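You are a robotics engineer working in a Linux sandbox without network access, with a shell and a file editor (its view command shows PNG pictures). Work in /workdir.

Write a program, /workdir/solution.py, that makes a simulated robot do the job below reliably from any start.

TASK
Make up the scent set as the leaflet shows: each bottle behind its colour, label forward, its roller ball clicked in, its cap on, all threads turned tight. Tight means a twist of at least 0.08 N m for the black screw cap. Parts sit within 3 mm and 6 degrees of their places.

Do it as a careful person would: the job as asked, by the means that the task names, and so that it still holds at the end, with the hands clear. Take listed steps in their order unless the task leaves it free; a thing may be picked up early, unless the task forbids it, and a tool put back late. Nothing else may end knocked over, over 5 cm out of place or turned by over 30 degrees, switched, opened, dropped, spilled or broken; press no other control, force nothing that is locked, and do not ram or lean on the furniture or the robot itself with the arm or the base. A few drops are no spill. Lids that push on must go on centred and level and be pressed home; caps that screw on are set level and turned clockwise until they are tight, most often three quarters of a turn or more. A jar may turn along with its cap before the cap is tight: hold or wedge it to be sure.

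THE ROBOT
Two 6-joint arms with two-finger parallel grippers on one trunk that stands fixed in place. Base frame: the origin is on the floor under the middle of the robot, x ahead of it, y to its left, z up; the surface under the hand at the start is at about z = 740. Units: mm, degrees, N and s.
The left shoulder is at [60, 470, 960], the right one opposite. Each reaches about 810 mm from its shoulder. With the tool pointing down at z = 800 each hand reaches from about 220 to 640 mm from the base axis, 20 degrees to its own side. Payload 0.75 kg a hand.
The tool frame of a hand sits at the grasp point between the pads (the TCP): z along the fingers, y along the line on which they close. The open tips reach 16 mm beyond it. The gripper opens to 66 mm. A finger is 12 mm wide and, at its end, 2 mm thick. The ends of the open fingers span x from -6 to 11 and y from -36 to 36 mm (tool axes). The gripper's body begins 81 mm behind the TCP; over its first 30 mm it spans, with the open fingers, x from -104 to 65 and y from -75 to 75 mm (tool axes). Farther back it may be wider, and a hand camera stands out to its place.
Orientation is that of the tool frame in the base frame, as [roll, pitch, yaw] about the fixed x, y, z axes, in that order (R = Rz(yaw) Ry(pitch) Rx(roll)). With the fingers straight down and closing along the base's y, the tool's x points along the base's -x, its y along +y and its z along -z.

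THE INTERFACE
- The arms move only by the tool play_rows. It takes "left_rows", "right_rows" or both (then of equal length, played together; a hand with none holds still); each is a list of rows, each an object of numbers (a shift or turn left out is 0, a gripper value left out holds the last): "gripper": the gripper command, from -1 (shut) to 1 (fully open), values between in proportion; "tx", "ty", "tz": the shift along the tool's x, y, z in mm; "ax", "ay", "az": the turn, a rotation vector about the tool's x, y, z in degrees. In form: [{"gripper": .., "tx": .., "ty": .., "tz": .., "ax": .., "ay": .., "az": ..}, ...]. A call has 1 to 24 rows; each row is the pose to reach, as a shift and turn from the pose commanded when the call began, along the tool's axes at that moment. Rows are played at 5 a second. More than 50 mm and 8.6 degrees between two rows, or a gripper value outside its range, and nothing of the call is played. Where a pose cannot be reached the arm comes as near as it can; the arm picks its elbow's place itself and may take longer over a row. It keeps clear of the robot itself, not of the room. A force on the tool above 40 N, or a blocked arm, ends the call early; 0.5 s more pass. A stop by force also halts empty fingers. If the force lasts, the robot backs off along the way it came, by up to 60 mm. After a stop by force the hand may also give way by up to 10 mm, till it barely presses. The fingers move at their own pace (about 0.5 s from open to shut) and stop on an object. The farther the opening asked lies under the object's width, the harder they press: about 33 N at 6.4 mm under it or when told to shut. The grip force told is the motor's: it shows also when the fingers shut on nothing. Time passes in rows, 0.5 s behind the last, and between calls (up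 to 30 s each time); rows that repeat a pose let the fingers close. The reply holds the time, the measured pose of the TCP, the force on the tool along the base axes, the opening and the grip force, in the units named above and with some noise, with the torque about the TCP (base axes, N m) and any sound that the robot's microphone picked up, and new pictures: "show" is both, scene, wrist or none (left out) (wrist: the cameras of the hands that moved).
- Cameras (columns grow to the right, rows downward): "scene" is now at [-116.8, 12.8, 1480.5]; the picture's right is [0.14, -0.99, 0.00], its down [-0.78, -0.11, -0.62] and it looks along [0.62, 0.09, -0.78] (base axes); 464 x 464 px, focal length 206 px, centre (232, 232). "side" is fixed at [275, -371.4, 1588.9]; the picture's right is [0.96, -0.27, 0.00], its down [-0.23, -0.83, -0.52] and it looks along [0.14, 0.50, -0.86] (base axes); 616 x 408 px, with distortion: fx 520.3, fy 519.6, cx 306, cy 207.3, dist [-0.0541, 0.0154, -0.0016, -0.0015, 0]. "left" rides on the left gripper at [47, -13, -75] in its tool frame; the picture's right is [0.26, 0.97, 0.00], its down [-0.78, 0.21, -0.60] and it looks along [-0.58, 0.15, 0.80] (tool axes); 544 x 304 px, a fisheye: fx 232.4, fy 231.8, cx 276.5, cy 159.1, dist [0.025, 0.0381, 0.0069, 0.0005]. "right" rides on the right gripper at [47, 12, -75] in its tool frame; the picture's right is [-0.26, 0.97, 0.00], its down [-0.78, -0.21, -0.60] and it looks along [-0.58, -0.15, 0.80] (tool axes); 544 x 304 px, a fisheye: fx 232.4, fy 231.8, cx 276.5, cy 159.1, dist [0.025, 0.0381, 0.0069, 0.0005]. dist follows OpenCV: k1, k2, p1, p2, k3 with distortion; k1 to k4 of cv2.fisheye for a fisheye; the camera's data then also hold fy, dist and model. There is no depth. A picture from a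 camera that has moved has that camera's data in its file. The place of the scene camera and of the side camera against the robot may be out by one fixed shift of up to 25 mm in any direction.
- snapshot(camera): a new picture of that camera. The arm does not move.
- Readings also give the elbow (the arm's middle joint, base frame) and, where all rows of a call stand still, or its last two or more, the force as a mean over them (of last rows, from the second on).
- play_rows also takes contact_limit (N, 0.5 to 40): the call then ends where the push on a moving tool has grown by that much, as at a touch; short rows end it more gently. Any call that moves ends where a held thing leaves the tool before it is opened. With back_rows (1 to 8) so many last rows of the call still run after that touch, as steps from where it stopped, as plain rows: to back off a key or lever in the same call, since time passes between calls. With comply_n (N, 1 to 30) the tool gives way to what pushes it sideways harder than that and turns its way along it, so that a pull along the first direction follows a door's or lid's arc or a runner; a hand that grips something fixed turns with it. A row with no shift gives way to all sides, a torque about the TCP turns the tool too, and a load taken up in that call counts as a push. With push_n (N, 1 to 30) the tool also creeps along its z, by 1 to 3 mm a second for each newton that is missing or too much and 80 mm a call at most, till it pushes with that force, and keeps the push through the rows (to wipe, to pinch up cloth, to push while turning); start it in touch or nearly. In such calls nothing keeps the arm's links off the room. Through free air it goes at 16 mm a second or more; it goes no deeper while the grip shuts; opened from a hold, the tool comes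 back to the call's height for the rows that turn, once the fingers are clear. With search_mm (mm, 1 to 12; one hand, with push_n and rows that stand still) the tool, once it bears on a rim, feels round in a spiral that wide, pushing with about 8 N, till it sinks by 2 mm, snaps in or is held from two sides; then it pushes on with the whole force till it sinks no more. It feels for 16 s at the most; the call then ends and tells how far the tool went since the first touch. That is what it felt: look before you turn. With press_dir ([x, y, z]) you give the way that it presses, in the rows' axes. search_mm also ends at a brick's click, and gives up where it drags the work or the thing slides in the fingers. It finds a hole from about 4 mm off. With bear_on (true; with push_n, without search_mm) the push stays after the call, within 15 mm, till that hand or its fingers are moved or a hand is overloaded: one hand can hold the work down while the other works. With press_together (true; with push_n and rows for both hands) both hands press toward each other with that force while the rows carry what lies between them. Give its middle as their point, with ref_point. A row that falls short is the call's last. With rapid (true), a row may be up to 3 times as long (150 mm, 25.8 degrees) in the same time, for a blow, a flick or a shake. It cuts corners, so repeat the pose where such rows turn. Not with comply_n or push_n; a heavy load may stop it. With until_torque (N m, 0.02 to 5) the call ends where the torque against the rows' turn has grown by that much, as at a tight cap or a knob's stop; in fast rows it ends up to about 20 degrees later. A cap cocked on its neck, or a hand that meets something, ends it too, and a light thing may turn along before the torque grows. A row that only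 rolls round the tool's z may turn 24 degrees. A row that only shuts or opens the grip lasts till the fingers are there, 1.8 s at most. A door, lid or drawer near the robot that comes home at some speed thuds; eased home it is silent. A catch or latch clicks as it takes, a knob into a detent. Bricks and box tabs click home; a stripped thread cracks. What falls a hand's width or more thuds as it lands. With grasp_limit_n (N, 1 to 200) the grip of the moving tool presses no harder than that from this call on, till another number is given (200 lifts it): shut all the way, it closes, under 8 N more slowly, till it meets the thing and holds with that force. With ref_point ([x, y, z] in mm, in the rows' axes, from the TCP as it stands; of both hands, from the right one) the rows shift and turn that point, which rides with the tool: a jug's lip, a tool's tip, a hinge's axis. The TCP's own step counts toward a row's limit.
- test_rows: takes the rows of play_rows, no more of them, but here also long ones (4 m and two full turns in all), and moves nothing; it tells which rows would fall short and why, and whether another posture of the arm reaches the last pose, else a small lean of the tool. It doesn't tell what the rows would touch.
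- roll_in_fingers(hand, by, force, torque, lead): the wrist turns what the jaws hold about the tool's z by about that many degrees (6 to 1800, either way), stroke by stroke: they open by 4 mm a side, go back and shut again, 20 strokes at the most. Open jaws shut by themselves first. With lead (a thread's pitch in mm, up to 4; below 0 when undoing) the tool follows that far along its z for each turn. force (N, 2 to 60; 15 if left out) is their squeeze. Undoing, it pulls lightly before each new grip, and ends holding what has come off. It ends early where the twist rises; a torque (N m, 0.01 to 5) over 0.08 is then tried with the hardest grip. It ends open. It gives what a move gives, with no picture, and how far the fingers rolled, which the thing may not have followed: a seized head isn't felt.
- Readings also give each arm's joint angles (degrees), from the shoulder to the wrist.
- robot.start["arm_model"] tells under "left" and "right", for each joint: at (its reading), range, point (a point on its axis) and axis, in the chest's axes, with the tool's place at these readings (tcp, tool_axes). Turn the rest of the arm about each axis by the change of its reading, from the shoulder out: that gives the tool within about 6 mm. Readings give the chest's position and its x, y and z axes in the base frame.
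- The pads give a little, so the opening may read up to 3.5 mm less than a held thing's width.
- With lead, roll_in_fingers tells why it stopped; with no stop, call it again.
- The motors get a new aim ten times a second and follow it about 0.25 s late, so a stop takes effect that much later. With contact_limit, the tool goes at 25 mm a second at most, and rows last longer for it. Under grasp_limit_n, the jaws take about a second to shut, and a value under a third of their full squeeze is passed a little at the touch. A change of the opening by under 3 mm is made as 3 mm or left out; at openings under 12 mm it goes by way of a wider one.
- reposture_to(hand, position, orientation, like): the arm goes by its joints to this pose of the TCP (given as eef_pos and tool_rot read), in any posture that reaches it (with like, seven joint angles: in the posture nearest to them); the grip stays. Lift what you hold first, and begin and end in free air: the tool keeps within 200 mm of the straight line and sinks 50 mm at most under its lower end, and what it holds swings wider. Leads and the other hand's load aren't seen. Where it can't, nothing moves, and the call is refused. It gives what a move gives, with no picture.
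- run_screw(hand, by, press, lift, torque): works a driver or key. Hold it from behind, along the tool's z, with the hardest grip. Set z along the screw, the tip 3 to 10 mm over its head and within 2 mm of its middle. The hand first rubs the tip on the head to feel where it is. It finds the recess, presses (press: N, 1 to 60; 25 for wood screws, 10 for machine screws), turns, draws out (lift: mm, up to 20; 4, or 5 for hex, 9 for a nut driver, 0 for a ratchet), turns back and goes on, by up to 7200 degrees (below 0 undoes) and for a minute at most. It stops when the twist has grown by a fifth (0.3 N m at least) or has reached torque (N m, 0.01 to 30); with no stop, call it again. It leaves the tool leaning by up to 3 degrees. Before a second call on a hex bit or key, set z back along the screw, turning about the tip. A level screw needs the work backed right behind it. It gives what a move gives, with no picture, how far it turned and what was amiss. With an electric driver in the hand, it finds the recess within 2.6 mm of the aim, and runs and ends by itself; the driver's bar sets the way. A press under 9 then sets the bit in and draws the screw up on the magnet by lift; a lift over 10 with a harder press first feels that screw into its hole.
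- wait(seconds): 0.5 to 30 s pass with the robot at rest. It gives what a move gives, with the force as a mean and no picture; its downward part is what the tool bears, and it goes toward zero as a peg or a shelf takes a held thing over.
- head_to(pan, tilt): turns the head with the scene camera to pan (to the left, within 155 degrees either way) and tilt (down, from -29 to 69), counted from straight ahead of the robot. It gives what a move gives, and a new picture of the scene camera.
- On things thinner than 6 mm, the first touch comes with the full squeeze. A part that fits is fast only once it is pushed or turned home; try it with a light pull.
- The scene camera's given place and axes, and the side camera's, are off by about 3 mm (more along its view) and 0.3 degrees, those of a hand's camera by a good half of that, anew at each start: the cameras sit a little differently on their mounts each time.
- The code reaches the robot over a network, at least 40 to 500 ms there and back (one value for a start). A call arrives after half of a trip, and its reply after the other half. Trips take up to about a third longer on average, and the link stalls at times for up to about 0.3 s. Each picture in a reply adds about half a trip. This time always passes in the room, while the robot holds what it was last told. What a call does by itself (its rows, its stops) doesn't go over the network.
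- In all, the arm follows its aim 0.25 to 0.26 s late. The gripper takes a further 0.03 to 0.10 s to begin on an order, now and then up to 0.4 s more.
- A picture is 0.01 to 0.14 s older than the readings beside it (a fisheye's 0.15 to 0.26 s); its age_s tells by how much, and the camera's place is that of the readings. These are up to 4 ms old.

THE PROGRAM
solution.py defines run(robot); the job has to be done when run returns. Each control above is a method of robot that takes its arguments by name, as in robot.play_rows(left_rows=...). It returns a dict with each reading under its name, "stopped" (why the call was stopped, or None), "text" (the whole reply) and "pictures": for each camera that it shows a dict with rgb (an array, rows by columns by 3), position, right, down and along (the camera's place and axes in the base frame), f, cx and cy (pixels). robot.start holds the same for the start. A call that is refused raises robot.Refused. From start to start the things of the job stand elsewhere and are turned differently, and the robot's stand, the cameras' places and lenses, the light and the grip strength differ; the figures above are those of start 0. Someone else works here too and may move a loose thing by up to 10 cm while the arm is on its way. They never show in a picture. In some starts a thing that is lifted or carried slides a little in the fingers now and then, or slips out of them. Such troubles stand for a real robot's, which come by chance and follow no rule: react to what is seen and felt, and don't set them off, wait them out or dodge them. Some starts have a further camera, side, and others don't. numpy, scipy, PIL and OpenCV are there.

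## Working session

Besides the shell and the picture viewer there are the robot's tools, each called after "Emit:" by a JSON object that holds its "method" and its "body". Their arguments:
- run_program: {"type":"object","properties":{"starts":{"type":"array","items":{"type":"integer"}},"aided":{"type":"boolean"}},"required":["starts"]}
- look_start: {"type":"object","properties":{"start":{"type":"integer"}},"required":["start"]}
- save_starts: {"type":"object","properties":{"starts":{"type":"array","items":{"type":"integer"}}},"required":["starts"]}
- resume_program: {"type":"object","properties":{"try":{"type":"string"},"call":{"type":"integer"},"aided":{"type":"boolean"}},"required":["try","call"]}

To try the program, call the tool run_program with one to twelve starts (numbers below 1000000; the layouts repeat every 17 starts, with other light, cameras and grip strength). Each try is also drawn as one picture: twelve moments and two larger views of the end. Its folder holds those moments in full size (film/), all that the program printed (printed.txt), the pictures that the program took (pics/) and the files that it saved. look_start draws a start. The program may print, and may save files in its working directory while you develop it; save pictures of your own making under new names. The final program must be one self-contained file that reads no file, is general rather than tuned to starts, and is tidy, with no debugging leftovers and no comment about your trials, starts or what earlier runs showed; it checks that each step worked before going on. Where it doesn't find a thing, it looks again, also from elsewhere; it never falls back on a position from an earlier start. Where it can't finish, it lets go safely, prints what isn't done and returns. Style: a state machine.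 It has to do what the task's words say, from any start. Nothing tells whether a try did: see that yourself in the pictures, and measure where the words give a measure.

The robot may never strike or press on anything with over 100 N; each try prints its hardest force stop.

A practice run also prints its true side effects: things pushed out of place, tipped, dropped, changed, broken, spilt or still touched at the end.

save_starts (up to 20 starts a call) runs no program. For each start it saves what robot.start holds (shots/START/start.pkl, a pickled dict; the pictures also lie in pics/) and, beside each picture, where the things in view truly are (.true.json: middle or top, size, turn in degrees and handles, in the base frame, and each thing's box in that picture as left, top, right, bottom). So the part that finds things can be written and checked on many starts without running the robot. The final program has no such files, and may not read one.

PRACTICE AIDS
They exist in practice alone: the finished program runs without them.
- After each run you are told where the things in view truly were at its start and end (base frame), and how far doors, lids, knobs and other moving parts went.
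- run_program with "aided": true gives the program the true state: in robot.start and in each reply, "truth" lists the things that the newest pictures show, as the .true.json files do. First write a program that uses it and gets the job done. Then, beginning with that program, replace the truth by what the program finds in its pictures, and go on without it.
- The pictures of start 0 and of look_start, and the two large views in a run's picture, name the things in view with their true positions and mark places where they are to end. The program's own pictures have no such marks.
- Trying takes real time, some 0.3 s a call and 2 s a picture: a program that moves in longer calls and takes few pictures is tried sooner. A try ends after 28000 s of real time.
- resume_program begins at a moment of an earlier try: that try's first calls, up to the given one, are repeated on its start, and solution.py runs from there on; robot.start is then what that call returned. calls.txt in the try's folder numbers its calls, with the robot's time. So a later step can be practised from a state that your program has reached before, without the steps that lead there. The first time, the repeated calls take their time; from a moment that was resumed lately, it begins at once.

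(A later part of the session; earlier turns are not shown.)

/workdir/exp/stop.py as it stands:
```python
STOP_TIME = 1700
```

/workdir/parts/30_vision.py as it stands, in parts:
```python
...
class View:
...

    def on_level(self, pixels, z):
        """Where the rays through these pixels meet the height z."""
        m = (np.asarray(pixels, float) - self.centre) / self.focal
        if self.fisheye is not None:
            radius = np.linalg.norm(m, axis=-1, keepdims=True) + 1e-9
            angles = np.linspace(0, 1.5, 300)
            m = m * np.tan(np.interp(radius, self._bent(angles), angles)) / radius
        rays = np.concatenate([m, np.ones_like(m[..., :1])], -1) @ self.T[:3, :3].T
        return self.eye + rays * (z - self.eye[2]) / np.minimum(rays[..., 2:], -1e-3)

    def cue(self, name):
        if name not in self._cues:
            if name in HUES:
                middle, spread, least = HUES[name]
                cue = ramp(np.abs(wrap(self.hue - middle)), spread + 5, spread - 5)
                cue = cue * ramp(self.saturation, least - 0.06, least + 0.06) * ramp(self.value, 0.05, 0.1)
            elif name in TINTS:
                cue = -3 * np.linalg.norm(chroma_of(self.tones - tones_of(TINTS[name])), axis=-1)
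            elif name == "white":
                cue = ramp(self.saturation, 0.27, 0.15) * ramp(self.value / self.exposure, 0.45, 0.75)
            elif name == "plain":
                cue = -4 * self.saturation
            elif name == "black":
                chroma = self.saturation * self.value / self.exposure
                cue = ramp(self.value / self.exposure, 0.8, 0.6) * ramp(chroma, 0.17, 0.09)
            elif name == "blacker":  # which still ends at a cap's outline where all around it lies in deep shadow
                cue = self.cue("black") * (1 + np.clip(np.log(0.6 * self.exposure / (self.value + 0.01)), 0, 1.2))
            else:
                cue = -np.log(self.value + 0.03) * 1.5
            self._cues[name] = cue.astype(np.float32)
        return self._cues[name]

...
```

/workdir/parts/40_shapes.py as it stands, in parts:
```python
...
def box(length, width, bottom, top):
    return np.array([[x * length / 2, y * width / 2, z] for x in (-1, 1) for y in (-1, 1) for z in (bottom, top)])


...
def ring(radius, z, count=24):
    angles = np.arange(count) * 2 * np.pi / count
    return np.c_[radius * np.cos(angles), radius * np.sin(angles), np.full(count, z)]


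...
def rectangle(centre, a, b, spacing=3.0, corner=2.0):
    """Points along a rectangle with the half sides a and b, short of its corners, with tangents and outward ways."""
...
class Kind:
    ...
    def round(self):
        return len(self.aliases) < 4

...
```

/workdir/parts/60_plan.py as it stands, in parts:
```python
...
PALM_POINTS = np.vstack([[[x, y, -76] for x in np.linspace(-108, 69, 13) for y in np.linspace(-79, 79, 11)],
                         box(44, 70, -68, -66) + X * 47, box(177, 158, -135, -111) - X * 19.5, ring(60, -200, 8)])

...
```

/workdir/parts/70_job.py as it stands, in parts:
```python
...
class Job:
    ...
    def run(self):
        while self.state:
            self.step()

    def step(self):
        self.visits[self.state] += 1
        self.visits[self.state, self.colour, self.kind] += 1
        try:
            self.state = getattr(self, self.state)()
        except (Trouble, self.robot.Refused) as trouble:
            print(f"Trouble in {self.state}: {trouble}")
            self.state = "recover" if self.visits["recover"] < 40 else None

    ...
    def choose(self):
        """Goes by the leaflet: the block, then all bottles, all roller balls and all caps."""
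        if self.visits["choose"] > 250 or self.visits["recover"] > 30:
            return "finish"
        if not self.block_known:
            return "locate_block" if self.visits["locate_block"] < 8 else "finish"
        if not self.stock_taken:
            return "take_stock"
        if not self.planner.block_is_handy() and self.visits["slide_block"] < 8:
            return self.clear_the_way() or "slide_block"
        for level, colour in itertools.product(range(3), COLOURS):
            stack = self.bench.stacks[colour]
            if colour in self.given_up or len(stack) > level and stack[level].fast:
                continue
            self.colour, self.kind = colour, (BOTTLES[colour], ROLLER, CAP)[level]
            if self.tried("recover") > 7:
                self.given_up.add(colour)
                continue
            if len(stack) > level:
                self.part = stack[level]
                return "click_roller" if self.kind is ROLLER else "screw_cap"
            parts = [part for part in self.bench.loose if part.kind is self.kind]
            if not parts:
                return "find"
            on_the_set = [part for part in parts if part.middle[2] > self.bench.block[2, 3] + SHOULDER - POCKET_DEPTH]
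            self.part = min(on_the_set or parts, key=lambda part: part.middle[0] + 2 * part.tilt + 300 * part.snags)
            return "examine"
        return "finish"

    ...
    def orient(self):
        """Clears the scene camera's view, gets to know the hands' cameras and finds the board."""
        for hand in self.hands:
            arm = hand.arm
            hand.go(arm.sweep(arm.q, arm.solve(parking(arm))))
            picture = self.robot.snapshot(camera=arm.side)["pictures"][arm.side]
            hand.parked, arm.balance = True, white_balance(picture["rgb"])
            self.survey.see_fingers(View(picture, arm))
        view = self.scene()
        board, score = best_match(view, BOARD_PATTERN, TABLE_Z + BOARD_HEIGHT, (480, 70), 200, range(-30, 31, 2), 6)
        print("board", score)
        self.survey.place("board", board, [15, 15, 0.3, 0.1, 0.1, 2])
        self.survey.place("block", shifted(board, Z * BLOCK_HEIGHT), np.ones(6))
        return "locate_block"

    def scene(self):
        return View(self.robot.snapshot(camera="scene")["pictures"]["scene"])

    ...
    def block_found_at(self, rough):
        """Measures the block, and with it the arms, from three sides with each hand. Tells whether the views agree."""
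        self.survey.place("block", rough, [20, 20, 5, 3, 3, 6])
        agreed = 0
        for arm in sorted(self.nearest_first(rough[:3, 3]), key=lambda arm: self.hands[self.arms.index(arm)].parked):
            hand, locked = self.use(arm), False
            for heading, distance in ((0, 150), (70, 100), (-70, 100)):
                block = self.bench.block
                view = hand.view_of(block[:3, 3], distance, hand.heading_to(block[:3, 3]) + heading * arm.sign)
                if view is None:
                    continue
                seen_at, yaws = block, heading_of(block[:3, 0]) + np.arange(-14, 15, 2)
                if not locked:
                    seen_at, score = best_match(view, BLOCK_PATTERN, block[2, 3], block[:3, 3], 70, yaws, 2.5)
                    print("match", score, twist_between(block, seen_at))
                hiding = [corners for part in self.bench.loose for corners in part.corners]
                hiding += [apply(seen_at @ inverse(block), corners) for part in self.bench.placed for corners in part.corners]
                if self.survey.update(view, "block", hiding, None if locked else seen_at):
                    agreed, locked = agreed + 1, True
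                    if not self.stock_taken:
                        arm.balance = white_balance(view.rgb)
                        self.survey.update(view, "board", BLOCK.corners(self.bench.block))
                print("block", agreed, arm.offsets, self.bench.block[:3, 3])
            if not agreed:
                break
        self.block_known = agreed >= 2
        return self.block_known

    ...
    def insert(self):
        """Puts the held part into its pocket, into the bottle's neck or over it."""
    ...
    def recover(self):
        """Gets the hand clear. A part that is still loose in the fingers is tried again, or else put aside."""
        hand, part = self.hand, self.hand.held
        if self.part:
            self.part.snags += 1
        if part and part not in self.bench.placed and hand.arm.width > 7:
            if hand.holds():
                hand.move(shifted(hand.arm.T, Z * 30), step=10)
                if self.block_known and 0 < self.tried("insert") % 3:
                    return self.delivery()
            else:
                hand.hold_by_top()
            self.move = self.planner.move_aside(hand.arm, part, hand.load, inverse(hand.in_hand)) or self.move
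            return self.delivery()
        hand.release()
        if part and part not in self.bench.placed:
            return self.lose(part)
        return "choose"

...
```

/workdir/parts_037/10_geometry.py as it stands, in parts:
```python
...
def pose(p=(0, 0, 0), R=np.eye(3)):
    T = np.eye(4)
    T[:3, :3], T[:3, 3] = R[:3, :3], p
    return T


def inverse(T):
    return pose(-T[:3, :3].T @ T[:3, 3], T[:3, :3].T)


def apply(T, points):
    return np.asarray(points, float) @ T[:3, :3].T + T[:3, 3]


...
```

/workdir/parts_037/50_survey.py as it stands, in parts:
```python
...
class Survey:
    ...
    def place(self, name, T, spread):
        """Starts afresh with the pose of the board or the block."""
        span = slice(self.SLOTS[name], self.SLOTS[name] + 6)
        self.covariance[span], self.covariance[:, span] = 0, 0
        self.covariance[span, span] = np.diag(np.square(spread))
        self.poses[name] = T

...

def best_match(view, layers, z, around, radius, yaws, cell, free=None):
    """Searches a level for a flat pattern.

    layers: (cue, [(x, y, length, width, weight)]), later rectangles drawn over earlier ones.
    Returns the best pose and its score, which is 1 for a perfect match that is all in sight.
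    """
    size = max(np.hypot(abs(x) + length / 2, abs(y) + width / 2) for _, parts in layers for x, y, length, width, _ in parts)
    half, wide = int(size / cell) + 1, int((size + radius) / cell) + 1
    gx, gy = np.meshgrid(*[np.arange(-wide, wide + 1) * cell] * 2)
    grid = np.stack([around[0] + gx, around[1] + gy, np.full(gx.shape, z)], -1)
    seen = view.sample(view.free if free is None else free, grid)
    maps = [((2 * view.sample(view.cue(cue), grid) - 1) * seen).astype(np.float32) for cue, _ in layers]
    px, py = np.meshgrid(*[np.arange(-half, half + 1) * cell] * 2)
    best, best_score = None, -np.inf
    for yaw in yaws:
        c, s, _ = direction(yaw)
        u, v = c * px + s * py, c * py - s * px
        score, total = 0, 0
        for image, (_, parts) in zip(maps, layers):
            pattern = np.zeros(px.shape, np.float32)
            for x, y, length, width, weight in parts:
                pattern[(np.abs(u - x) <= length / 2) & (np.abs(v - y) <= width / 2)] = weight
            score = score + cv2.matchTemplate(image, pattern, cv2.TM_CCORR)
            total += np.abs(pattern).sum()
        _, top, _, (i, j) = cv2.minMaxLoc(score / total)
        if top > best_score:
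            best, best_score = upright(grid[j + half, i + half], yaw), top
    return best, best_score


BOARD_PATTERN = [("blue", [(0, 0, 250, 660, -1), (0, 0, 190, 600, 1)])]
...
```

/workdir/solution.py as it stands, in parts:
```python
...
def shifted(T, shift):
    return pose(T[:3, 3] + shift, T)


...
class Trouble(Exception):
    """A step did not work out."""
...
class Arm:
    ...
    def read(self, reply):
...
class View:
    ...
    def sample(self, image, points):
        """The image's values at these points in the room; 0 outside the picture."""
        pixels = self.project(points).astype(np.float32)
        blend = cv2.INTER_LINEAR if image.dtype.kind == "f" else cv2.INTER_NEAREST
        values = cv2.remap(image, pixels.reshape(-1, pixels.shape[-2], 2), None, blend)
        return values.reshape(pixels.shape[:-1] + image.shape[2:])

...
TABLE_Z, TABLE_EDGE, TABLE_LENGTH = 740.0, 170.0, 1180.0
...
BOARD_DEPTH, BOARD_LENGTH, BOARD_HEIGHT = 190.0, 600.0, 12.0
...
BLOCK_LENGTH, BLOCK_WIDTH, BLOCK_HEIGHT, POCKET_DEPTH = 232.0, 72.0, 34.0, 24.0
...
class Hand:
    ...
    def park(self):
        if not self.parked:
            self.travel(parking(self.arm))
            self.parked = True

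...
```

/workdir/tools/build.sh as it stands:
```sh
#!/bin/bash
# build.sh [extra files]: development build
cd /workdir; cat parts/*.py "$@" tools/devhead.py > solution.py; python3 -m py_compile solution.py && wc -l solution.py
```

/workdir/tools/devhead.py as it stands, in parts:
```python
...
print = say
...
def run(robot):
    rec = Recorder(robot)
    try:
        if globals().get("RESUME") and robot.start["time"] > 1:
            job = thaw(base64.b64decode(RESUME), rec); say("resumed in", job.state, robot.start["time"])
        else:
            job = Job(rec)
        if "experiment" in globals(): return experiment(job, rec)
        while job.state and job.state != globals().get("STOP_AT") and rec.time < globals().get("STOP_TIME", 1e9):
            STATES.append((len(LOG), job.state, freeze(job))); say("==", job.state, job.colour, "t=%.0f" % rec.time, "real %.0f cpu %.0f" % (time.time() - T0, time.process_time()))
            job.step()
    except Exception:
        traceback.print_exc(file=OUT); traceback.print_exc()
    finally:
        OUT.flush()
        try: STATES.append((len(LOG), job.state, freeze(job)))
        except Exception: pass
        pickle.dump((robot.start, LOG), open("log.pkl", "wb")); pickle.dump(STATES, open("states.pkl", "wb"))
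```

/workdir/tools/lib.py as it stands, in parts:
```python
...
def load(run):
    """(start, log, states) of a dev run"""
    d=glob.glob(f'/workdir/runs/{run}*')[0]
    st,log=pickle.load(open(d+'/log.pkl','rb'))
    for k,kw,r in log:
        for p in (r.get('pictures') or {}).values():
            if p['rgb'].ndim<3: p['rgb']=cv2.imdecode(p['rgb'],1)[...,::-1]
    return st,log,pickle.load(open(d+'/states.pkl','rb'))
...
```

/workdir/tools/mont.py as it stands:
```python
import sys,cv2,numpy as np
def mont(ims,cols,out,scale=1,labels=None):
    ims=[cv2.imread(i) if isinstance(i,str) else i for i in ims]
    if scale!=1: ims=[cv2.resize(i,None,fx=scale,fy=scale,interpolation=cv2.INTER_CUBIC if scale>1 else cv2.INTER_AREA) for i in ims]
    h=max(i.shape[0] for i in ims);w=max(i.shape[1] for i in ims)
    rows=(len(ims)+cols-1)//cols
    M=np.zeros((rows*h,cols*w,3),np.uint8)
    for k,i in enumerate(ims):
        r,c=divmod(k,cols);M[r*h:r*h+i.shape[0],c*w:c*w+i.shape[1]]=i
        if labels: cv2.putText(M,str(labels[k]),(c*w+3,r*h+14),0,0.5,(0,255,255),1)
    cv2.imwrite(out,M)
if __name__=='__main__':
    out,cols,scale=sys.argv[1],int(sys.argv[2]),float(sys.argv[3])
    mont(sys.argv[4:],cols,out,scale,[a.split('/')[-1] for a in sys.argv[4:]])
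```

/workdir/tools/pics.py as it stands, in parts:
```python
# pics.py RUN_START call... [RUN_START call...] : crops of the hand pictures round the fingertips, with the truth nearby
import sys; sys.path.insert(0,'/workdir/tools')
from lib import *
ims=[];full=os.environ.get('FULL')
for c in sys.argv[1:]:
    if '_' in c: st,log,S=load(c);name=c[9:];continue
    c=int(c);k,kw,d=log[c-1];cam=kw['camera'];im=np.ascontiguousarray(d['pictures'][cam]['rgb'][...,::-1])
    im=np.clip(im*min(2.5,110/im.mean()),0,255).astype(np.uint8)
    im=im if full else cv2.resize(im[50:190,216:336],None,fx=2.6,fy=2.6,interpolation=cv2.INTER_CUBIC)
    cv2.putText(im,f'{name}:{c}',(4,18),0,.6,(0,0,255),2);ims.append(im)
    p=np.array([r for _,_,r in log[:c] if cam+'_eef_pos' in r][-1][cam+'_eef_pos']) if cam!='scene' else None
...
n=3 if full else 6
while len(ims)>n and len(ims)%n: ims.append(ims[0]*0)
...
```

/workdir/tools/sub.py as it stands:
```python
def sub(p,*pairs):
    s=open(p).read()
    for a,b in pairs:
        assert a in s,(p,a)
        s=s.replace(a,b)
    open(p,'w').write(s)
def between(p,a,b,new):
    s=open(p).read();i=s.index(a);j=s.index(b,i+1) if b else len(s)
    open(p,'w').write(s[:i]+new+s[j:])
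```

```bash
cd /workdir && cat /tmp/a.py; python3 /tmp/a.py 049_start261 24 42 cap 2>&1 | cut -c1-260 | head -50; sed -n 1,50p runs/049_start261/out.txt | cut -c1-200
```

```text
import sys; sys.path.insert(0,'/workdir/tools')
from lib import *
st,log=pickle.load(open('/workdir/runs/'+sys.argv[1]+'/log.pkl','rb'))
for c in range(int(sys.argv[2]),int(sys.argv[3])):
    k,kw,d=log[c-1]
    s='right' if 'right_rows' in kw or kw.get('camera')=='right' else 'left'
    print(c,k,len(kw.get(s+'_rows',[])),d.get(s+'_eef_pos'),d.get(s+'_width'),d.get(s+'_wrist_force'),[l for l in d['text'].split('\n') if 'sound' in l or 'heard' in l],[(t['centre'],t['tilt']) for t in d.get('truth',[]) if sys.argv[4] in t['name'] and t['centre'][2]>831] if k=='snapshot' else '')
24 play_rows 4 [302.5, 156.6, 764.5] 37.8 [12.7, -10.4, -10.1] [] 
25 play_rows 2 [303.1, 156.4, 765.5] 23.5 [-6.2, 5.6, 0.4] [] 
26 play_rows 5 [301.6, 157.6, 794.7] 23.5 [11.0, -9.1, -8.9] [] 
27 play_rows 3 [301.5, 158.5, 862.7] 23.5 [1.6, -2.0, -8.1] [] 
28 play_rows 21 [283.8, 228.5, 850.9] 23.5 [6.2, -11.9, -5.9] [] 
29 play_rows 3 [289.9, 224.8, 790.7] 23.5 [-8.2, 18.8, 27.9] [] 
30 snapshot 0 None None None [] []
31 play_rows 7 [293.6, 225.2, 789.9] 23.5 [5.9, -5.4, 2.5] [] 
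32 play_rows 5 [291.2, 223.0, 824.8] 23.5 [0.5, -0.8, -8.9] [] 
33 play_rows 3 [283.3, 226.7, 793.7] 23.5 [2.5, -0.4, 16.6] [] 
34 play_rows 2 [288.7, 225.4, 790.3] 23.5 [-7.6, 18.0, 34.8] [] 
35 snapshot 0 None None None [] []
36 play_rows 6 [290.7, 225.9, 790.4] 23.5 [3.4, -3.4, 3.4] [] 
37 play_rows 5 [288.6, 224.0, 825.9] 23.5 [1.8, -1.1, -7.7] [] 
38 play_rows 2 [286.9, 221.7, 831.3] 23.5 [4.1, -4.5, -7.2] [] 
39 play_rows 24 [351.5, 176.8, 843.1] 23.5 [10.8, -4.6, -5.6] [] 
40 play_rows 7 [411.0, 206.5, 833.5] 23.5 [1.9, 0.1, 4.4] [] 
41 play_rows 3 [421.2, 209.4, 804.7] 23.5 [-6.4, 3.0, 4.1] [] 
[0] resumed in choose 965.3
[0] == choose orange t=965 real 0 cpu 0
[0] == examine orange t=965 real 0 cpu 0
[0] == fetch orange t=965 real 0 cpu 0
[4]   see cap 0.81 [-0.54 -1.1  -1.03  0.    0.   -0.  ]
[9] took cap left 23.8 [-7.34 -0.02 -2.3 ] [-7.25  0.   -1.29]
[10] == set_down orange t=997 real 57 cpu 12
[14]   held 0.77 0.77 [-1.23 -0.    0.   -0.06 -1.    0.11]
[16]   held 0.78 0.78 [-0.33  0.14  0.09  0.   -0.26 -0.11]
[20] == choose orange t=1008 real 79 cpu 12
[20] == examine orange t=1008 real 79 cpu 12
[20] == fetch orange t=1008 real 79 cpu 12
[22]   see cap 1.0 [ 0.38  1.56 -2.23  0.   -0.    0.  ]
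[25] took cap left 23.5 [-12.3    0.02   2.99] [-12.38   0.     0.96]
[26] == set_down orange t=1018 real 95 cpu 15
[30]   held 1.0 1.0 [-0.72  0.15 -1.48 -0.08 -1.97  0.11]
[31] STOPPED play_rows stopped in row 3 (left hand): the force on the tool passed its limit at 40 N (the readings are from after the stop); the commanded pose is now the mea
[31] Trouble in set_down: the left arm fell short: stopped in row 3 (left hand): the force on the tool passed its limit at 40 N (the readings are from after the stop); the commanded pose is now the me
[31] == recover orange t=1026 real 117 cpu 15
[32] == set_down orange t=1028 real 121 cpu 15
[35]   held 1.0 1.0 [ 0.02  0.05 -0.09  0.01  0.08 -0.08]
[36] STOPPED play_rows stopped in row 2 (left hand): the force on the tool passed its limit at 40 N (the readings are from after the stop); the commanded pose is now the mea
[36] Trouble in set_down: the left arm fell short: stopped in row 2 (left hand): the force on the tool passed its limit at 40 N (the readings are from after the stop); the commanded pose is now the me
[36] == recover orange t=1031 real 132 cpu 15
[37] == set_down orange t=1033 real 137 cpu 15
[42]   held 1.0 1.0 [-0.04  0.05 -0.06  0.02  0.35 -0.13]
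[44]   held 0.7 0.7 [-0.43  0.18  0.98  0.07  2.05 -0.25]
[50] == choose orange t=1052 real 175 cpu 16
[50] == examine orange t=1052 real 175 cpu 16
[50] == fetch orange t=1052 real 175 cpu 16
[53]   see cap 0.96 [  1.26   1.22  -0.06   0.   -14.16   1.03]
[57] took cap left 23.8 [18.57 -0.18 14.58] [18.9   0.   14.88]
[58] == set_down orange t=1067 real 195 cpu 17
[60]   held 1.0 1.0 [-1.19  0.18 -1.21  0.03  0.8   0.07]
[62]   held 1.0 1.0 [-0.2   0.02  0.18 -0.01 -0.26  0.09]
[66] == choose orange t=1078 real 219 cpu 17
[66] == examine orange t=1078 real 219 cpu 17
[66] == fetch orange t=1078 real 219 cpu 17
[69]   see cap 0.03 [ 2.76  9.64 -0.16 -0.    0.03  4.35]
[69] The cap is not where it was.
[69] == find orange t=1086 real 233 cpu 19
[75] found cap [290.8  190.95 751.73] 90 [0.87 0.  ]
[75] == choose orange t=1098 real 252 cpu 21
[75] == examine orange t=1098 real 252 cpu 21
[75] == fetch orange t=1098 real 252 cpu 21
[81]   see cap 1.0 [-1.22  2.79 -1.41  0.   -0.23 -1.82]
[84] took cap left 23.2 [-8.8  -0.13 26.76] [-9.04  0.   26.38]
[85] == set_down orange t=1123 real 292 cpu 22
[88]   held 1.0 1.0 [ 0.04  0.37  0.1  -0.36  0.57 -0.45]
[90]   held 0.68 0.68 [-0.51 -0.22  0.45  0.07  0.33  0.24]
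```

```bash
cd /workdir && cat > /tmp/c.py <<'E'
import sys; sys.path.insert(0,'/workdir/tools')
from lib import *
st,log=pickle.load(open('/workdir/runs/049_start261/log.pkl','rb'))
for c in (28,29,31,33,34,36):
    k,kw,d=log[c-1]
    R=Rotation.from_euler('xyz',d['left_tool_rot'],degrees=True).as_matrix()
    print(c,d['left_eef_pos'],d['left_joint angles'],R[:,2].round(2),R[:,0].round(2),d['left_wrist_force'],d['left_wrist_torque'],d['left_elbow'])
print(log[30][2]['text'][:600])
E
python3 /tmp/c.py | cut -c1-400; ls runs/049_start261 runs/049_start261/film; python3 tools/pics.py 049_start261 30 35; cat tools/lib.py | head -40
```

```text
28 [283.8, 228.5, 850.9] [56.4, 28.8, 0.0, 99.0, -15.3, 86.6, -25.3] [-0.08  0.6  -0.8 ] [-0.02  0.8   0.6 ] [6.2, -11.9, -5.9] [0.27, 0.27, 0.14] [169.0, 306.2, 1194.2]
29 [289.9, 224.8, 790.7] [56.0, 37.1, 0.0, 98.2, -15.8, 79.1, -25.4] [-0.08  0.6  -0.8 ] [0.01 0.8  0.6 ] [-8.2, 18.8, 27.9] [-3.62, 0.47, -0.32] [188.0, 281.0, 1162.8]
31 [293.6, 225.2, 789.9] [55.4, 37.3, 0.0, 97.8, -15.8, 79.0, -27.7] [-0.08  0.59 -0.8 ] [0.04 0.81 0.59] [5.9, -5.4, 2.5] [-0.86, 0.16, -0.13] [189.9, 281.0, 1162.9]
33 [283.3, 226.7, 793.7] [56.8, 36.5, 0.0, 99.1, -15.7, 79.8, -22.1] [-0.08  0.61 -0.79] [-0.03  0.79  0.61] [2.5, -0.4, 16.6] [-2.12, 0.35, 0.12] [184.0, 280.9, 1166.1]
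34 [288.7, 225.4, 790.3] [56.1, 37.0, 0.0, 98.5, -15.8, 78.9, -24.7] [-0.08  0.6  -0.8 ] [0.  0.8 0.6] [-7.6, 18.0, 34.8] [-4.38, 0.55, -0.32] [187.1, 281.0, 1164.1]
36 [290.7, 225.9, 790.4] [55.8, 37.0, 0.0, 98.4, -15.8, 78.9, -26.0] [-0.08  0.59 -0.8 ] [0.02 0.8  0.59] [3.4, -3.4, 3.4] [-1.18, 0.15, -0.14] [187.8, 280.9, 1164.0]
time: 1026.5
left_eef_pos: [293.6, 225.2, 789.9]
left_tool_rot: [-173.4, -36.2, 86.9]
left_wrist_force: [5.9, -5.4, 2.5]
left_wrist_torque: [-0.86, 0.16, -0.13]
left_width: 23.5
left_grasp_force: 33.3
left_joint angles: [55.4, 37.3, 0.0, 97.8, -15.8, 79.0, -27.7]
left_elbow: [189.9, 281.0, 1162.9]
right_eef_pos: [336.4, -440.1, 988.6]
right_tool_rot: [179.2, 1.7, -179.2]
right_wrist_force: [2.8, 1.0, 1.1]
right_wrist_torque: [-0.11, 0.32, 0.02]
right_width: 66.0
right_grasp_force: 0.0
right_joint angles: [5.8, -14.6, 0.0, 119.5, 0.6, 73.4, 4.7]
right_elbow: [42.0, -472.0, 1265.0]
left joints a
runs/049_start261:
calls.txt
film
film.png
log.pkl
out.txt
pics
printed.txt
solution.py
states.pkl

runs/049_start261/film:
00_965s.png
01_965s.png
02_1016s.png
03_1016s.png
04_1071s.png
05_1071s.png
06_1128s.png
07_1128s.png
08_1189s.png
09_1189s.png
10_1246s.png
11_1246s.png
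30 [('black ', [303, 236, 788], 91)]
35 [('black ', [302, 236, 788], 91)]
import pickle,sys,time,types,glob,json,os
sys.path.insert(0,'/workdir/tools')
from mont import mont
for _f in sorted(glob.glob('/workdir/parts/*.py')):
    exec(compile(open(_f).read(),_f,'exec'))
np.set_printoptions(precision=2,suppress=True,linewidth=170)
def fake(n): return types.SimpleNamespace(start=pickle.load(open(f'/workdir/shots/{n}/start.pkl','rb')))
def truth(n):
    out=[]
    for f in sorted(glob.glob(f'/workdir/shots/{n}/pics/*.true.json')):
        for t in json.load(open(f))['things']:
            if not any(o['name']==t['name'] and o['centre']==t['centre'] for o in out): out.append(t)
    return out
def canvas(view,s=2,gain=None):
    im=view.rgb[...,::-1].astype(np.float32)
    im=np.clip(im*(gain or min(2.5,0.6/view.exposure)),0,255).astype(np.uint8)
    return cv2.resize(im,None,fx=s,fy=s,interpolation=cv2.INTER_CUBIC)
def dots(im,view,P,col=(0,0,255),s=2,r=0):
    for p in (view.project(np.asarray(P,float))+0.5)*s-0.5:
        x,y=int(round(p[0])),int(round(p[1]))
        if 0<=x<im.shape[1] and 0<=y<im.shape[0]:
            if r: cv2.circle(im,(x,y),r,col,-1)
            else: im[y,x]=col
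def draw(im,view,shape,T,col=(0,0,255),s=2,sp=1.0,r=0):
    for P,N,c in shape.edges(T,view.eye,sp): dots(im,view,P,col,s,r)
def kept(run):
    out=[]
    for k in pickle.load(open(glob.glob(f'/workdir/runs/{run}*/keep.pkl')[0],'rb')):
        v=View(k['picture']);v.T=k['T'];v.tag=k['tag'];v.toolT=k['tool'];v.width=k['width'];v.truth=k['truth'];out.append(v)
    return out
def crop(im,view,P,half,s):
    c=((view.project(np.array(P,float))+.5)*s).astype(int)
    im=cv2.copyMakeBorder(im,600,600,600,600,0);return im[c[1]+600-half:c[1]+600+half,c[0]+600-half:c[0]+600+half].copy()
def replay(n,run='010'):
    """views of a survey run, with the run's final calibration"""
    d=glob.glob(f'/workdir/runs/{run}_start{n}')[0]
    st,log=pickle.load(open(d+'/log.pkl','rb'));P,cal=pickle.load(open(d+'/survey.pkl','rb'))
    r=types.SimpleNamespace(start=st);arms={s:Arm(r,s) for s in('left','right')}
    for a,(o,e) in zip(arms.values(),cal): a.offsets,a.eye=o,e
    V=[];tr=list(st['truth'])
```

View /workdir/v/a.png

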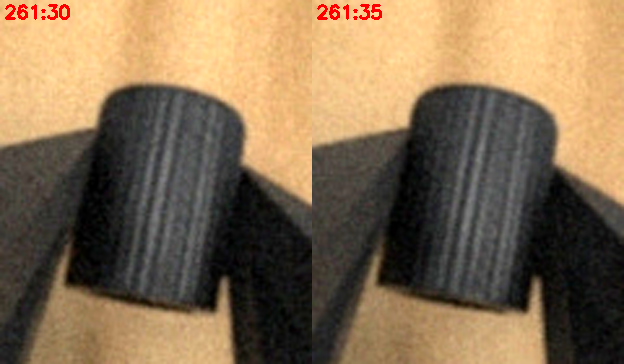

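```bash
cd /workdir && cat >> /tmp/c.py <<'E'
print('---')
seen={}
for k,kw,d in log[:60]:
    for t in d.get('truth',[]):
        seen[t['name'],tuple(np.round(np.array(t['centre'])/6))]=t['centre']
for t in st.get('truth',[]): seen[t['name'],tuple(np.round(np.array(t['centre'])/6))]=t['centre']
k,kw,d=log[33]
T=pose(d['left_eef_pos'],Rotation.from_euler('xyz',d['left_tool_rot'],degrees=True).as_matrix())
for (n,_),c in seen.items():
    if 200<c[0]<330 and 0<c[1]<200: print(n,c,apply(inverse(T),c),apply(inverse(T),np.array(c)+[0,10,16]))
E
python3 /tmp/c.py | sed -n '/---/,$p' | cut -c1-200; tail -5 runs/049_start261/printed.txt
```

```text
---
purple scent bottle [268.0, 3.0, 787.0] [-180.34  -30.31 -128.29] [-162.76  -30.89 -135.12]
orange scent bottle [268.0, 58.0, 787.0] [-136.25  -27.87  -95.51] [-118.67  -28.45 -102.34]
roller ball [268.0, 58.0, 829.0] [-111.15  -30.57 -129.08] [ -93.57  -31.15 -135.91]
black screw cap [268.0, 3.0, 829.0] [-155.24  -33.01 -161.86] [-137.66  -33.59 -168.68]
black screw cap [298.0, 165.0, 783.0] [-52.76   7.06 -30.89] [-35.18   6.47 -37.72]
black screw cap [298.0, 165.0, 762.0] [-65.31   8.41 -14.11] [-47.73   7.82 -20.93]
black screw cap [295.0, 167.0, 756.0] [-67.3    5.89  -7.88] [-49.72   5.31 -14.71]
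black screw cap [304.0, 166.0, 779.0] [-54.34  13.34 -27.57] [-36.76  12.76 -34.39]
```

View /workdir/runs/049_start261/film/02_1016s.png

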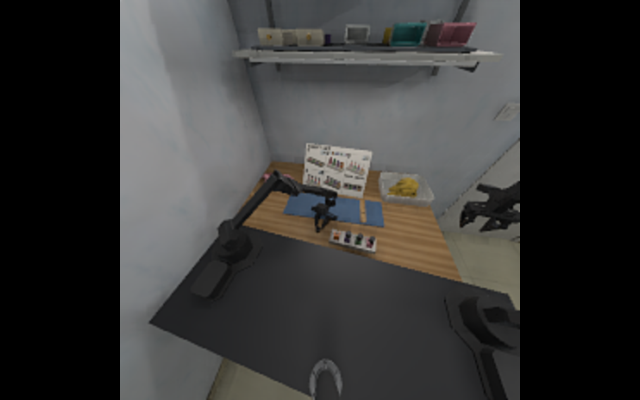

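```bash
cd /workdir && cat > /tmp/e.py <<'E'
import sys; sys.path.insert(0,'/workdir/tools')
from sub import *
sub('parts/60_plan.py',("""                         box(44, 70, -68, -66) + X * 47, box(177, 158, -135, -111) - X * 19.5, ring(60, -200, 8)])""",
"""                         *[rectangle(np.array([-19.5, 0, z]), X * 88.5, Y * 79, 16, 0)[0] for z in (-95, -115, -135)],
                         box(44, 70, -68, -66) + X * 47, ring(70, -165, 20), ring(60, -200, 16)])"""))
E
python3 /tmp/e.py; cat tools/t_plan.py; time python3 tools/t_plan.py 2>&1 | tail -20 | cut -c1-200
```

```text
exec(open('/workdir/tools/lib.py').read())
def world(n):
    r=fake(n);arms=[Arm(r,s) for s in('left','right')];S=Survey(arms);B=Bench(S);tr=truth(n)
    for t in tr:
        if 'board' in t['name']: S.poses['board']=upright([*t['centre'][:2],753],(t['yaw']+45)%90-45)
        if 'marble' in t['name']: S.poses['block']=upright([*t['centre'][:2],787],t['yaw'])
    for t in tr:
        k=CAP if 'cap' in t['name'] else ROLLER if 'roller' in t['name'] else BOTTLES.get(t['name'].split()[0]) if 'bottle' in t['name'] else None
        if k and not any(norm((p.middle-t['centre'])[:2])<6 for p in B.loose):
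            B.loose.append(Part(k,B.rest_pose(k,t['centre'],t['yaw']+90) if t.get('tilt',0)>45 else spun(B.rest_pose(k,t['centre']),t['yaw'])))
    return arms,S,B,Planner(B,arms)
if __name__=='__main__':
  for n in map(int,sys.argv[1:]):
    arms,S,B,P=world(n);t0=time.time();s=f'{n} {len(B.loose)}p blk {B.block[:2,3].round()} {heading_of(B.block[:3,0]):.0f}:'
    for p in B.loose:
        for i in range(3):
            if p.tilt<45: break
            m=P.plan(p)
            if m is None: s+=' NONE';break
            p.T=m.target;s+=f' up{m.arm.side[0]}{m.skew:.0f}/{m.gap:.0f}{p.middle[:2].round().astype(int)}'
    for i in range(4):
        path=P.block_path();g=P.block_grip(path)
        if g is None: s+=' NOGRIP';break
        s+=f' {g[0].side[0]} {g[1][:2,3].round()} l{angle_between(-Z,g[1][:3,2]):.0f} {len(g[3])}/{len(path)}'
        S.poses['block']=upright([*g[3][-1][:2],774 if len(g[3])==len(path) else 787],g[3][-1][2])
        if P.block_is_handy(): break
    s+=' %.0fs |'%(time.time()-t0);t0=time.time()
    for lvl in range(3):
        for c in COLOURS:
            k=[BOTTLES[c],ROLLER,CAP][lvl];ps=sorted([p for p in B.loose if p.kind is k],key=lambda p:p.middle[0])
            if not ps: s+=' -';continue
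            p=ps[0];goal=B.block@pose(POCKETS[c]+Z*([0,NECK_TOP-PLUG,SHOULDER][lvl]-POCKET_DEPTH));s+=' '
            for i in range(4):
                m=P.plan(p,goal,B.stacks[c])
                if m is None: s+='NONE';break
                s+=f'{m.arm.side[0]}{np.degrees(np.arctan2(m.grip[2,0],-m.grip[2,2])):.0f}';p.T=m.target
                if norm(p.T[:3,3]-goal[:3,3])<1: break
            B.loose.remove(p);p.T=goal;B.stacks[c].append(p)
        s+=' |'
    print(s,'%.0fs'%(time.time()-t0),flush=True)
real	0m0.290s
user	0m0.439s
sys	0m0.020s
```

```bash
cd /workdir && (python3 tools/t_plan.py 0 1 2 3 4 5 6 7 8 > /tmp/p1.txt 2>&1 & python3 tools/t_plan.py 9 10 11 12 13 14 15 16 > /tmp/p2.txt 2>&1; wait); cat /tmp/p1.txt /tmp/p2.txt | cut -c1-260
```

```text
0 12p blk [440. 108.] 13: l [-0.  6.] l0 23/23 2s | l-24 l-12 l0 l0 | r12 r12 r12 r12 | r0 r0 r0 r-24 | 5s
1 12p blk [476.  85.] 153: l [ 0. 12.] l0 23/23 1s | l-24 l0 l0 l0 | r12 r12 r12 r12 | r0 r0 r0 r-24 | 4s
2 12p blk [500. 104.] -15: l [-0.  6.] l0 27/27 1s | l0 l-12 l-12 l-24 | r12 r12 r12 r24 | r-12 r0 r-12 r-24 | 6s
3 12p blk [453. 154.] -143: l [ 0. 12.] l0 24/24 2s | l0 l0 l-12 l-24 | r12 r12 r24 r24 | r-12 r0 r-12 r-24 | 7s
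4 12p blk [399. 129.] 166: upr0/6[ 290 -230] upr0/6[ 290 -300] upr0/6[ 250 -300] l [ 0. 12.] l0 23/23 3s | l-24 l0 l0 l0 | r12 r12 r12 r24 | r12 r0 r-12 r-24 | 5s
5 12p blk [419.  76.] -112: l [ 0. 12.] l0 17/17 2s | l0 l-12 l-12 l-24 | r12 r12 r12 r24 | r-12 r0 r-12 r-24 | 7s
6 12p blk [462. 129.] 72: upr0/6[ 290 -230] upr0/6[ 250 -230] upr0/6[ 290 -300] l [-0.  6.] l0 22/22 3s | l-24 l0 l0 l0 | r12 r12 r24 r24 | r0 r0 r-12 r-24 | 6s
7 12p blk [436. 141.] -60: l [ 0. 12.] l0 21/21 2s | l0 l0 l-12 l-24 | r12 r24 r24 r36 | r-12 r-12 r-24 r-24 | 6s
8 12p blk [445. 129.] -163: l [ 0. 12.] l0 25/25 2s | l0 l0 l-12 l-12 | r12 r12 r12 r24 | r-12 r0 r-12 r-24 | 6s
9 12p blk [422.   7.] -5: upr0/6[ 290 -230] l [-0.  7.] l15 22/22 3s | l-24 l0 l0 l0 | r12 r12 r12 r24 | r0 r0 r-12 r-24 | 5s
10 12p blk [469.  46.] -163: upr0/6[ 290 -230] upr0/6[ 250 -230] l [ 0. 11.] l15 23/23 3s | l0 l0 l-12 l-24 | r12 r12 r12 r12 | r-12 r0 r0 r12 | 6s
11 12p blk [459. -47.] 15: r [-25. -21.] l0 21/21 2s | l-24 l0 l0 l0 | r12 r12 r12 r12 | r0 r0 r0 r-24 | 5s
12 12p blk [433. 111.] 26: l [-0.  6.] l0 22/22 2s | l-24 l0 l0 l0 | r12 r12 r12 r24 | r0 r0 r-12 r-24 | 5s
13 12p blk [455. -31.] 1: upr0/6[ 290 -230] r [-25. -21.] l0 23/23 2s | l-24 l0 l0 l0 | r12 r12 r12 r24 | r0 r0 r0 r-24 | 5s
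14 12p blk [396.  85.] -130: upr15/6[ 290 -230] upr0/6[ 250 -230] l [ 0. 12.] l0 17/17 4s | l0 l0 l-12 l-12 | r12 r12 r12 r12 | r-12 r0 r0 r12 | 5s
15 12p blk [365. 122.] -59: upr0/6[ 290 -230] upr0/6[ 250 -230] l [ 0. 12.] l0 18/18 3s | l0 l0 l-12 l-24 | r12 r12 r12 r24 | r-12 r0 r0 r-12 | 7s
16 12p blk [432. 160.] -121: l [ 0. 12.] l0 22/22 2s | l0 l0 l-12 l-24 | r12 r12 r24 r24 | r-12 r-12 r-12 r-24 | 7s
```

```bash
cd /workdir && grep -h "\] board" runs/0[34]*/out.txt | awk '{print $3}' | sort -n | tr '\n' ' '; echo; grep -h "\] locate" runs/0[34]*/out.txt | awk '{print $3,$4}' | sort | uniq -c | sort -k3 -n | head -12; python3 - <<'E'
import pickle,glob
for f in sorted(glob.glob('/workdir/shots/*/start.pkl'))[:40:4]:
    d=pickle.load(open(f,'rb')); print([ (k,v) for k,v in d.items() if 'head' in k])
E
python3 -c "import pyflakes" 
```

```text
0.33 0.34 0.36 0.36 0.37 0.38 0.38 0.39 0.4 0.41 0.42 0.43 0.43 0.43 0.43 0.43 0.44 0.44 0.44 0.44 0.44 0.44 0.44 0.45 0.45 0.45 0.45 0.45 0.46 0.46 0.46 0.47 0.47 0.47 0.48 0.48 0.49 0.49 0.5 0.5 0.5 0.5 0.51 0.51 0.52 0.52 
      1 None 0.2
      2 None 0.23
      1 None 0.25
      3 None 0.28
      1 None 0.3
      1 None 0.32
      2 None 0.33
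      2 None 0.34
      4 None 0.35
      3 None 0.36
      1 None 0.37
      3 None 0.38
[('head pan, tilt', [8.1, 51.5])]
[('head pan, tilt', [17.4, 47.8])]
[('head pan, tilt', [12.5, 44.4])]
[('head pan, tilt', [16.5, 54.1])]
[('head pan, tilt', [19.5, 59.2])]
[('head pan, tilt', [18.2, 51.0])]
[('head pan, tilt', [18.1, 43.1])]
[('head pan, tilt', [-7.5, 44.4])]
[('head pan, tilt', [0.9, 49.6])]
[('head pan, tilt', [-3.7, 40.2])]Traceback (most recent call last):
  File "<string>", line 1, in <module>
    import pyflakes
ModuleNotFoundError: No module named 'pyflakes'
```

```bash
cd /workdir && cat > /tmp/e.py <<'E'
import sys; sys.path.insert(0,'/workdir/tools')
from sub import *
sub('parts/50_survey.py',("radius, yaws, cell, free=None):","radius, yaws, cell):"),
 ("view.sample(view.free if free is None else free, grid)","view.sample(view.free, grid)"))
sub('parts/70_job.py',
("""        while self.state:
            self.step()
""","""        while self.state:
            self.step()
        self.report()
"""),
("except (Trouble, self.robot.Refused) as trouble:\n            print(f\"Trouble in","except (Trouble, self.robot.Refused, ValueError, cv2.error) as trouble:\n            print(f\"Trouble in"),
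("""        if not self.block_known:
            return "locate_block" if""","""        if not self.survey.poses:
            return "orient" if self.visits["orient"] < 3 else "finish"
        if not self.block_known:
            return "locate_block" if"""),
('''"""Clears the scene camera's view, gets to know the hands' cameras and finds the board."""''','''"""Clears the scene camera's view and gets to know the hands' cameras."""'''),
("""        view = self.scene()
        board, score = best_match(view, BOARD_PATTERN, TABLE_Z + BOARD_HEIGHT, (480, 70), 200, range(-30, 31, 2), 6)
        print("board", score)
        self.survey.place("board", board, [15, 15, 0.3, 0.1, 0.1, 2])
        self.survey.place("block", shifted(board, Z * BLOCK_HEIGHT), np.ones(6))
        return "locate_block"
""","""        return "locate_board"

    def locate_board(self):
        \"\"\"Looks for the board with the scene camera, turning the head if need be.\"\"\"
        for pan in (None, 0, 25, -25):
            if pan is not None:
                self.robot.head_to(pan=pan, tilt=50)
            board, score = best_match(self.scene(), BOARD_PATTERN, TABLE_Z + BOARD_HEIGHT, (480, 70), 200, range(-30, 31, 2), 6)
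            print("board", score)
            if score > 0.18:
                self.survey.place("board", board, [15, 15, 0.3, 0.1, 0.1, 2])
                self.survey.place("block", shifted(board, Z * BLOCK_HEIGHT), np.ones(6))
                return "locate_block"
        raise Trouble("the board is not to be seen")
"""),
("""        if part and part not in self.bench.placed and hand.arm.width > 7:
""","""        if part and part not in self.bench.placed and hand.arm.width > 7 and self.visits["recover"] < 35:
"""),
("""        for hand in self.hands:
            hand.park()
        for colour, stack in self.bench.stacks.items():
""","""        for hand in self.hands if self.survey.poses else ():
            hand.park()

    def report(self):
        for colour, stack in self.bench.stacks.items():
"""))
sub('tools/devhead.py',("""            job.step()
""","""            job.step()
        job.report()
"""))
E
python3 /tmp/e.py
cat > tools/final.py <<'E'
"""final build: the parts without their debugging prints"""
import glob,re,ast,sys
src=''.join(open(f).read() for f in sorted(glob.glob('/workdir/parts/*.py')))
out=[l for l in src.split('\n') if not re.match(r'\s*print\("(  |board|locate|match|block|found|examine|took|rejected)',l)]
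src='\n'.join(out).replace('seen_at, score = best_match','seen_at, _ = best_match')
tree=ast.parse(src)
# unused locals, arguments, names
for fn in ast.walk(tree):
    if isinstance(fn,ast.FunctionDef):
        st={n.id for n in ast.walk(fn) if isinstance(n,ast.Name) and isinstance(n.ctx,ast.Store)}|{a.arg for a in fn.args.args}
        ld={n.id for n in ast.walk(fn) if isinstance(n,ast.Name) and isinstance(n.ctx,ast.Load)}
        if st-ld-{'_','self'}: print('unused in',fn.name,st-ld-{'_','self'})
words=re.findall(r'\w+',src)
from collections import Counter
C=Counter(words)
for n in ast.walk(tree):
    names=[n.name] if isinstance(n,(ast.FunctionDef,ast.ClassDef)) else [n.id] if isinstance(n,ast.Name) and isinstance(n.ctx,ast.Store) else [n.attr] if isinstance(n,ast.Attribute) and isinstance(n.ctx,ast.Store) else [n.asname or n.name] if isinstance(n,ast.alias) else []
    for x in names:
        if C[x]<2: print('once only:',x)
print('prints:',[l.strip()[:60] for l in src.split('\n') if 'print(' in l])
print('lines',src.count('\n'),'longest',max(map(len,src.split('\n'))))
open(sys.argv[1] if len(sys.argv)>1 else '/workdir/solution.py','w').write(src)
E
python3 tools/final.py /tmp/final.py; tools/build.sh exp/stop.py
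```

```text
once only: on_level
prints: ['print(f"Trouble in {self.state}: {trouble}")', 'print(f"The block was not drawn all the way: {trouble}")', 'print(f"The {part.kind.name} is not where it was.")', 'print(f"Not done for the {colour} bottle: {\', \'.join(STEPS[d']
lines 2313 longest 144
2389 solution.py
```

```bash
cd /workdir && cat > /tmp/e.py <<'E'
import sys; sys.path.insert(0,'/workdir/tools')
from sub import *
s=open('parts/30_vision.py').read()
a=s.index("    def on_level(");b=s.index("    def cue(self")
open('parts/30_vision.py','w').write(s[:a]+s[b:])
E
python3 /tmp/e.py; python3 tools/final.py /tmp/final.py; tools/build.sh exp/stop.py; df -h /workdir | tail -1
```

```text
prints: ['print(f"Trouble in {self.state}: {trouble}")', 'print(f"The block was not drawn all the way: {trouble}")', 'print(f"The {part.kind.name} is not where it was.")', 'print(f"Not done for the {colour} bottle: {\', \'.join(STEPS[d']
lines 2303 longest 144
2379 solution.py
/dev/vda        252G  4.6G   77G   6% /
```

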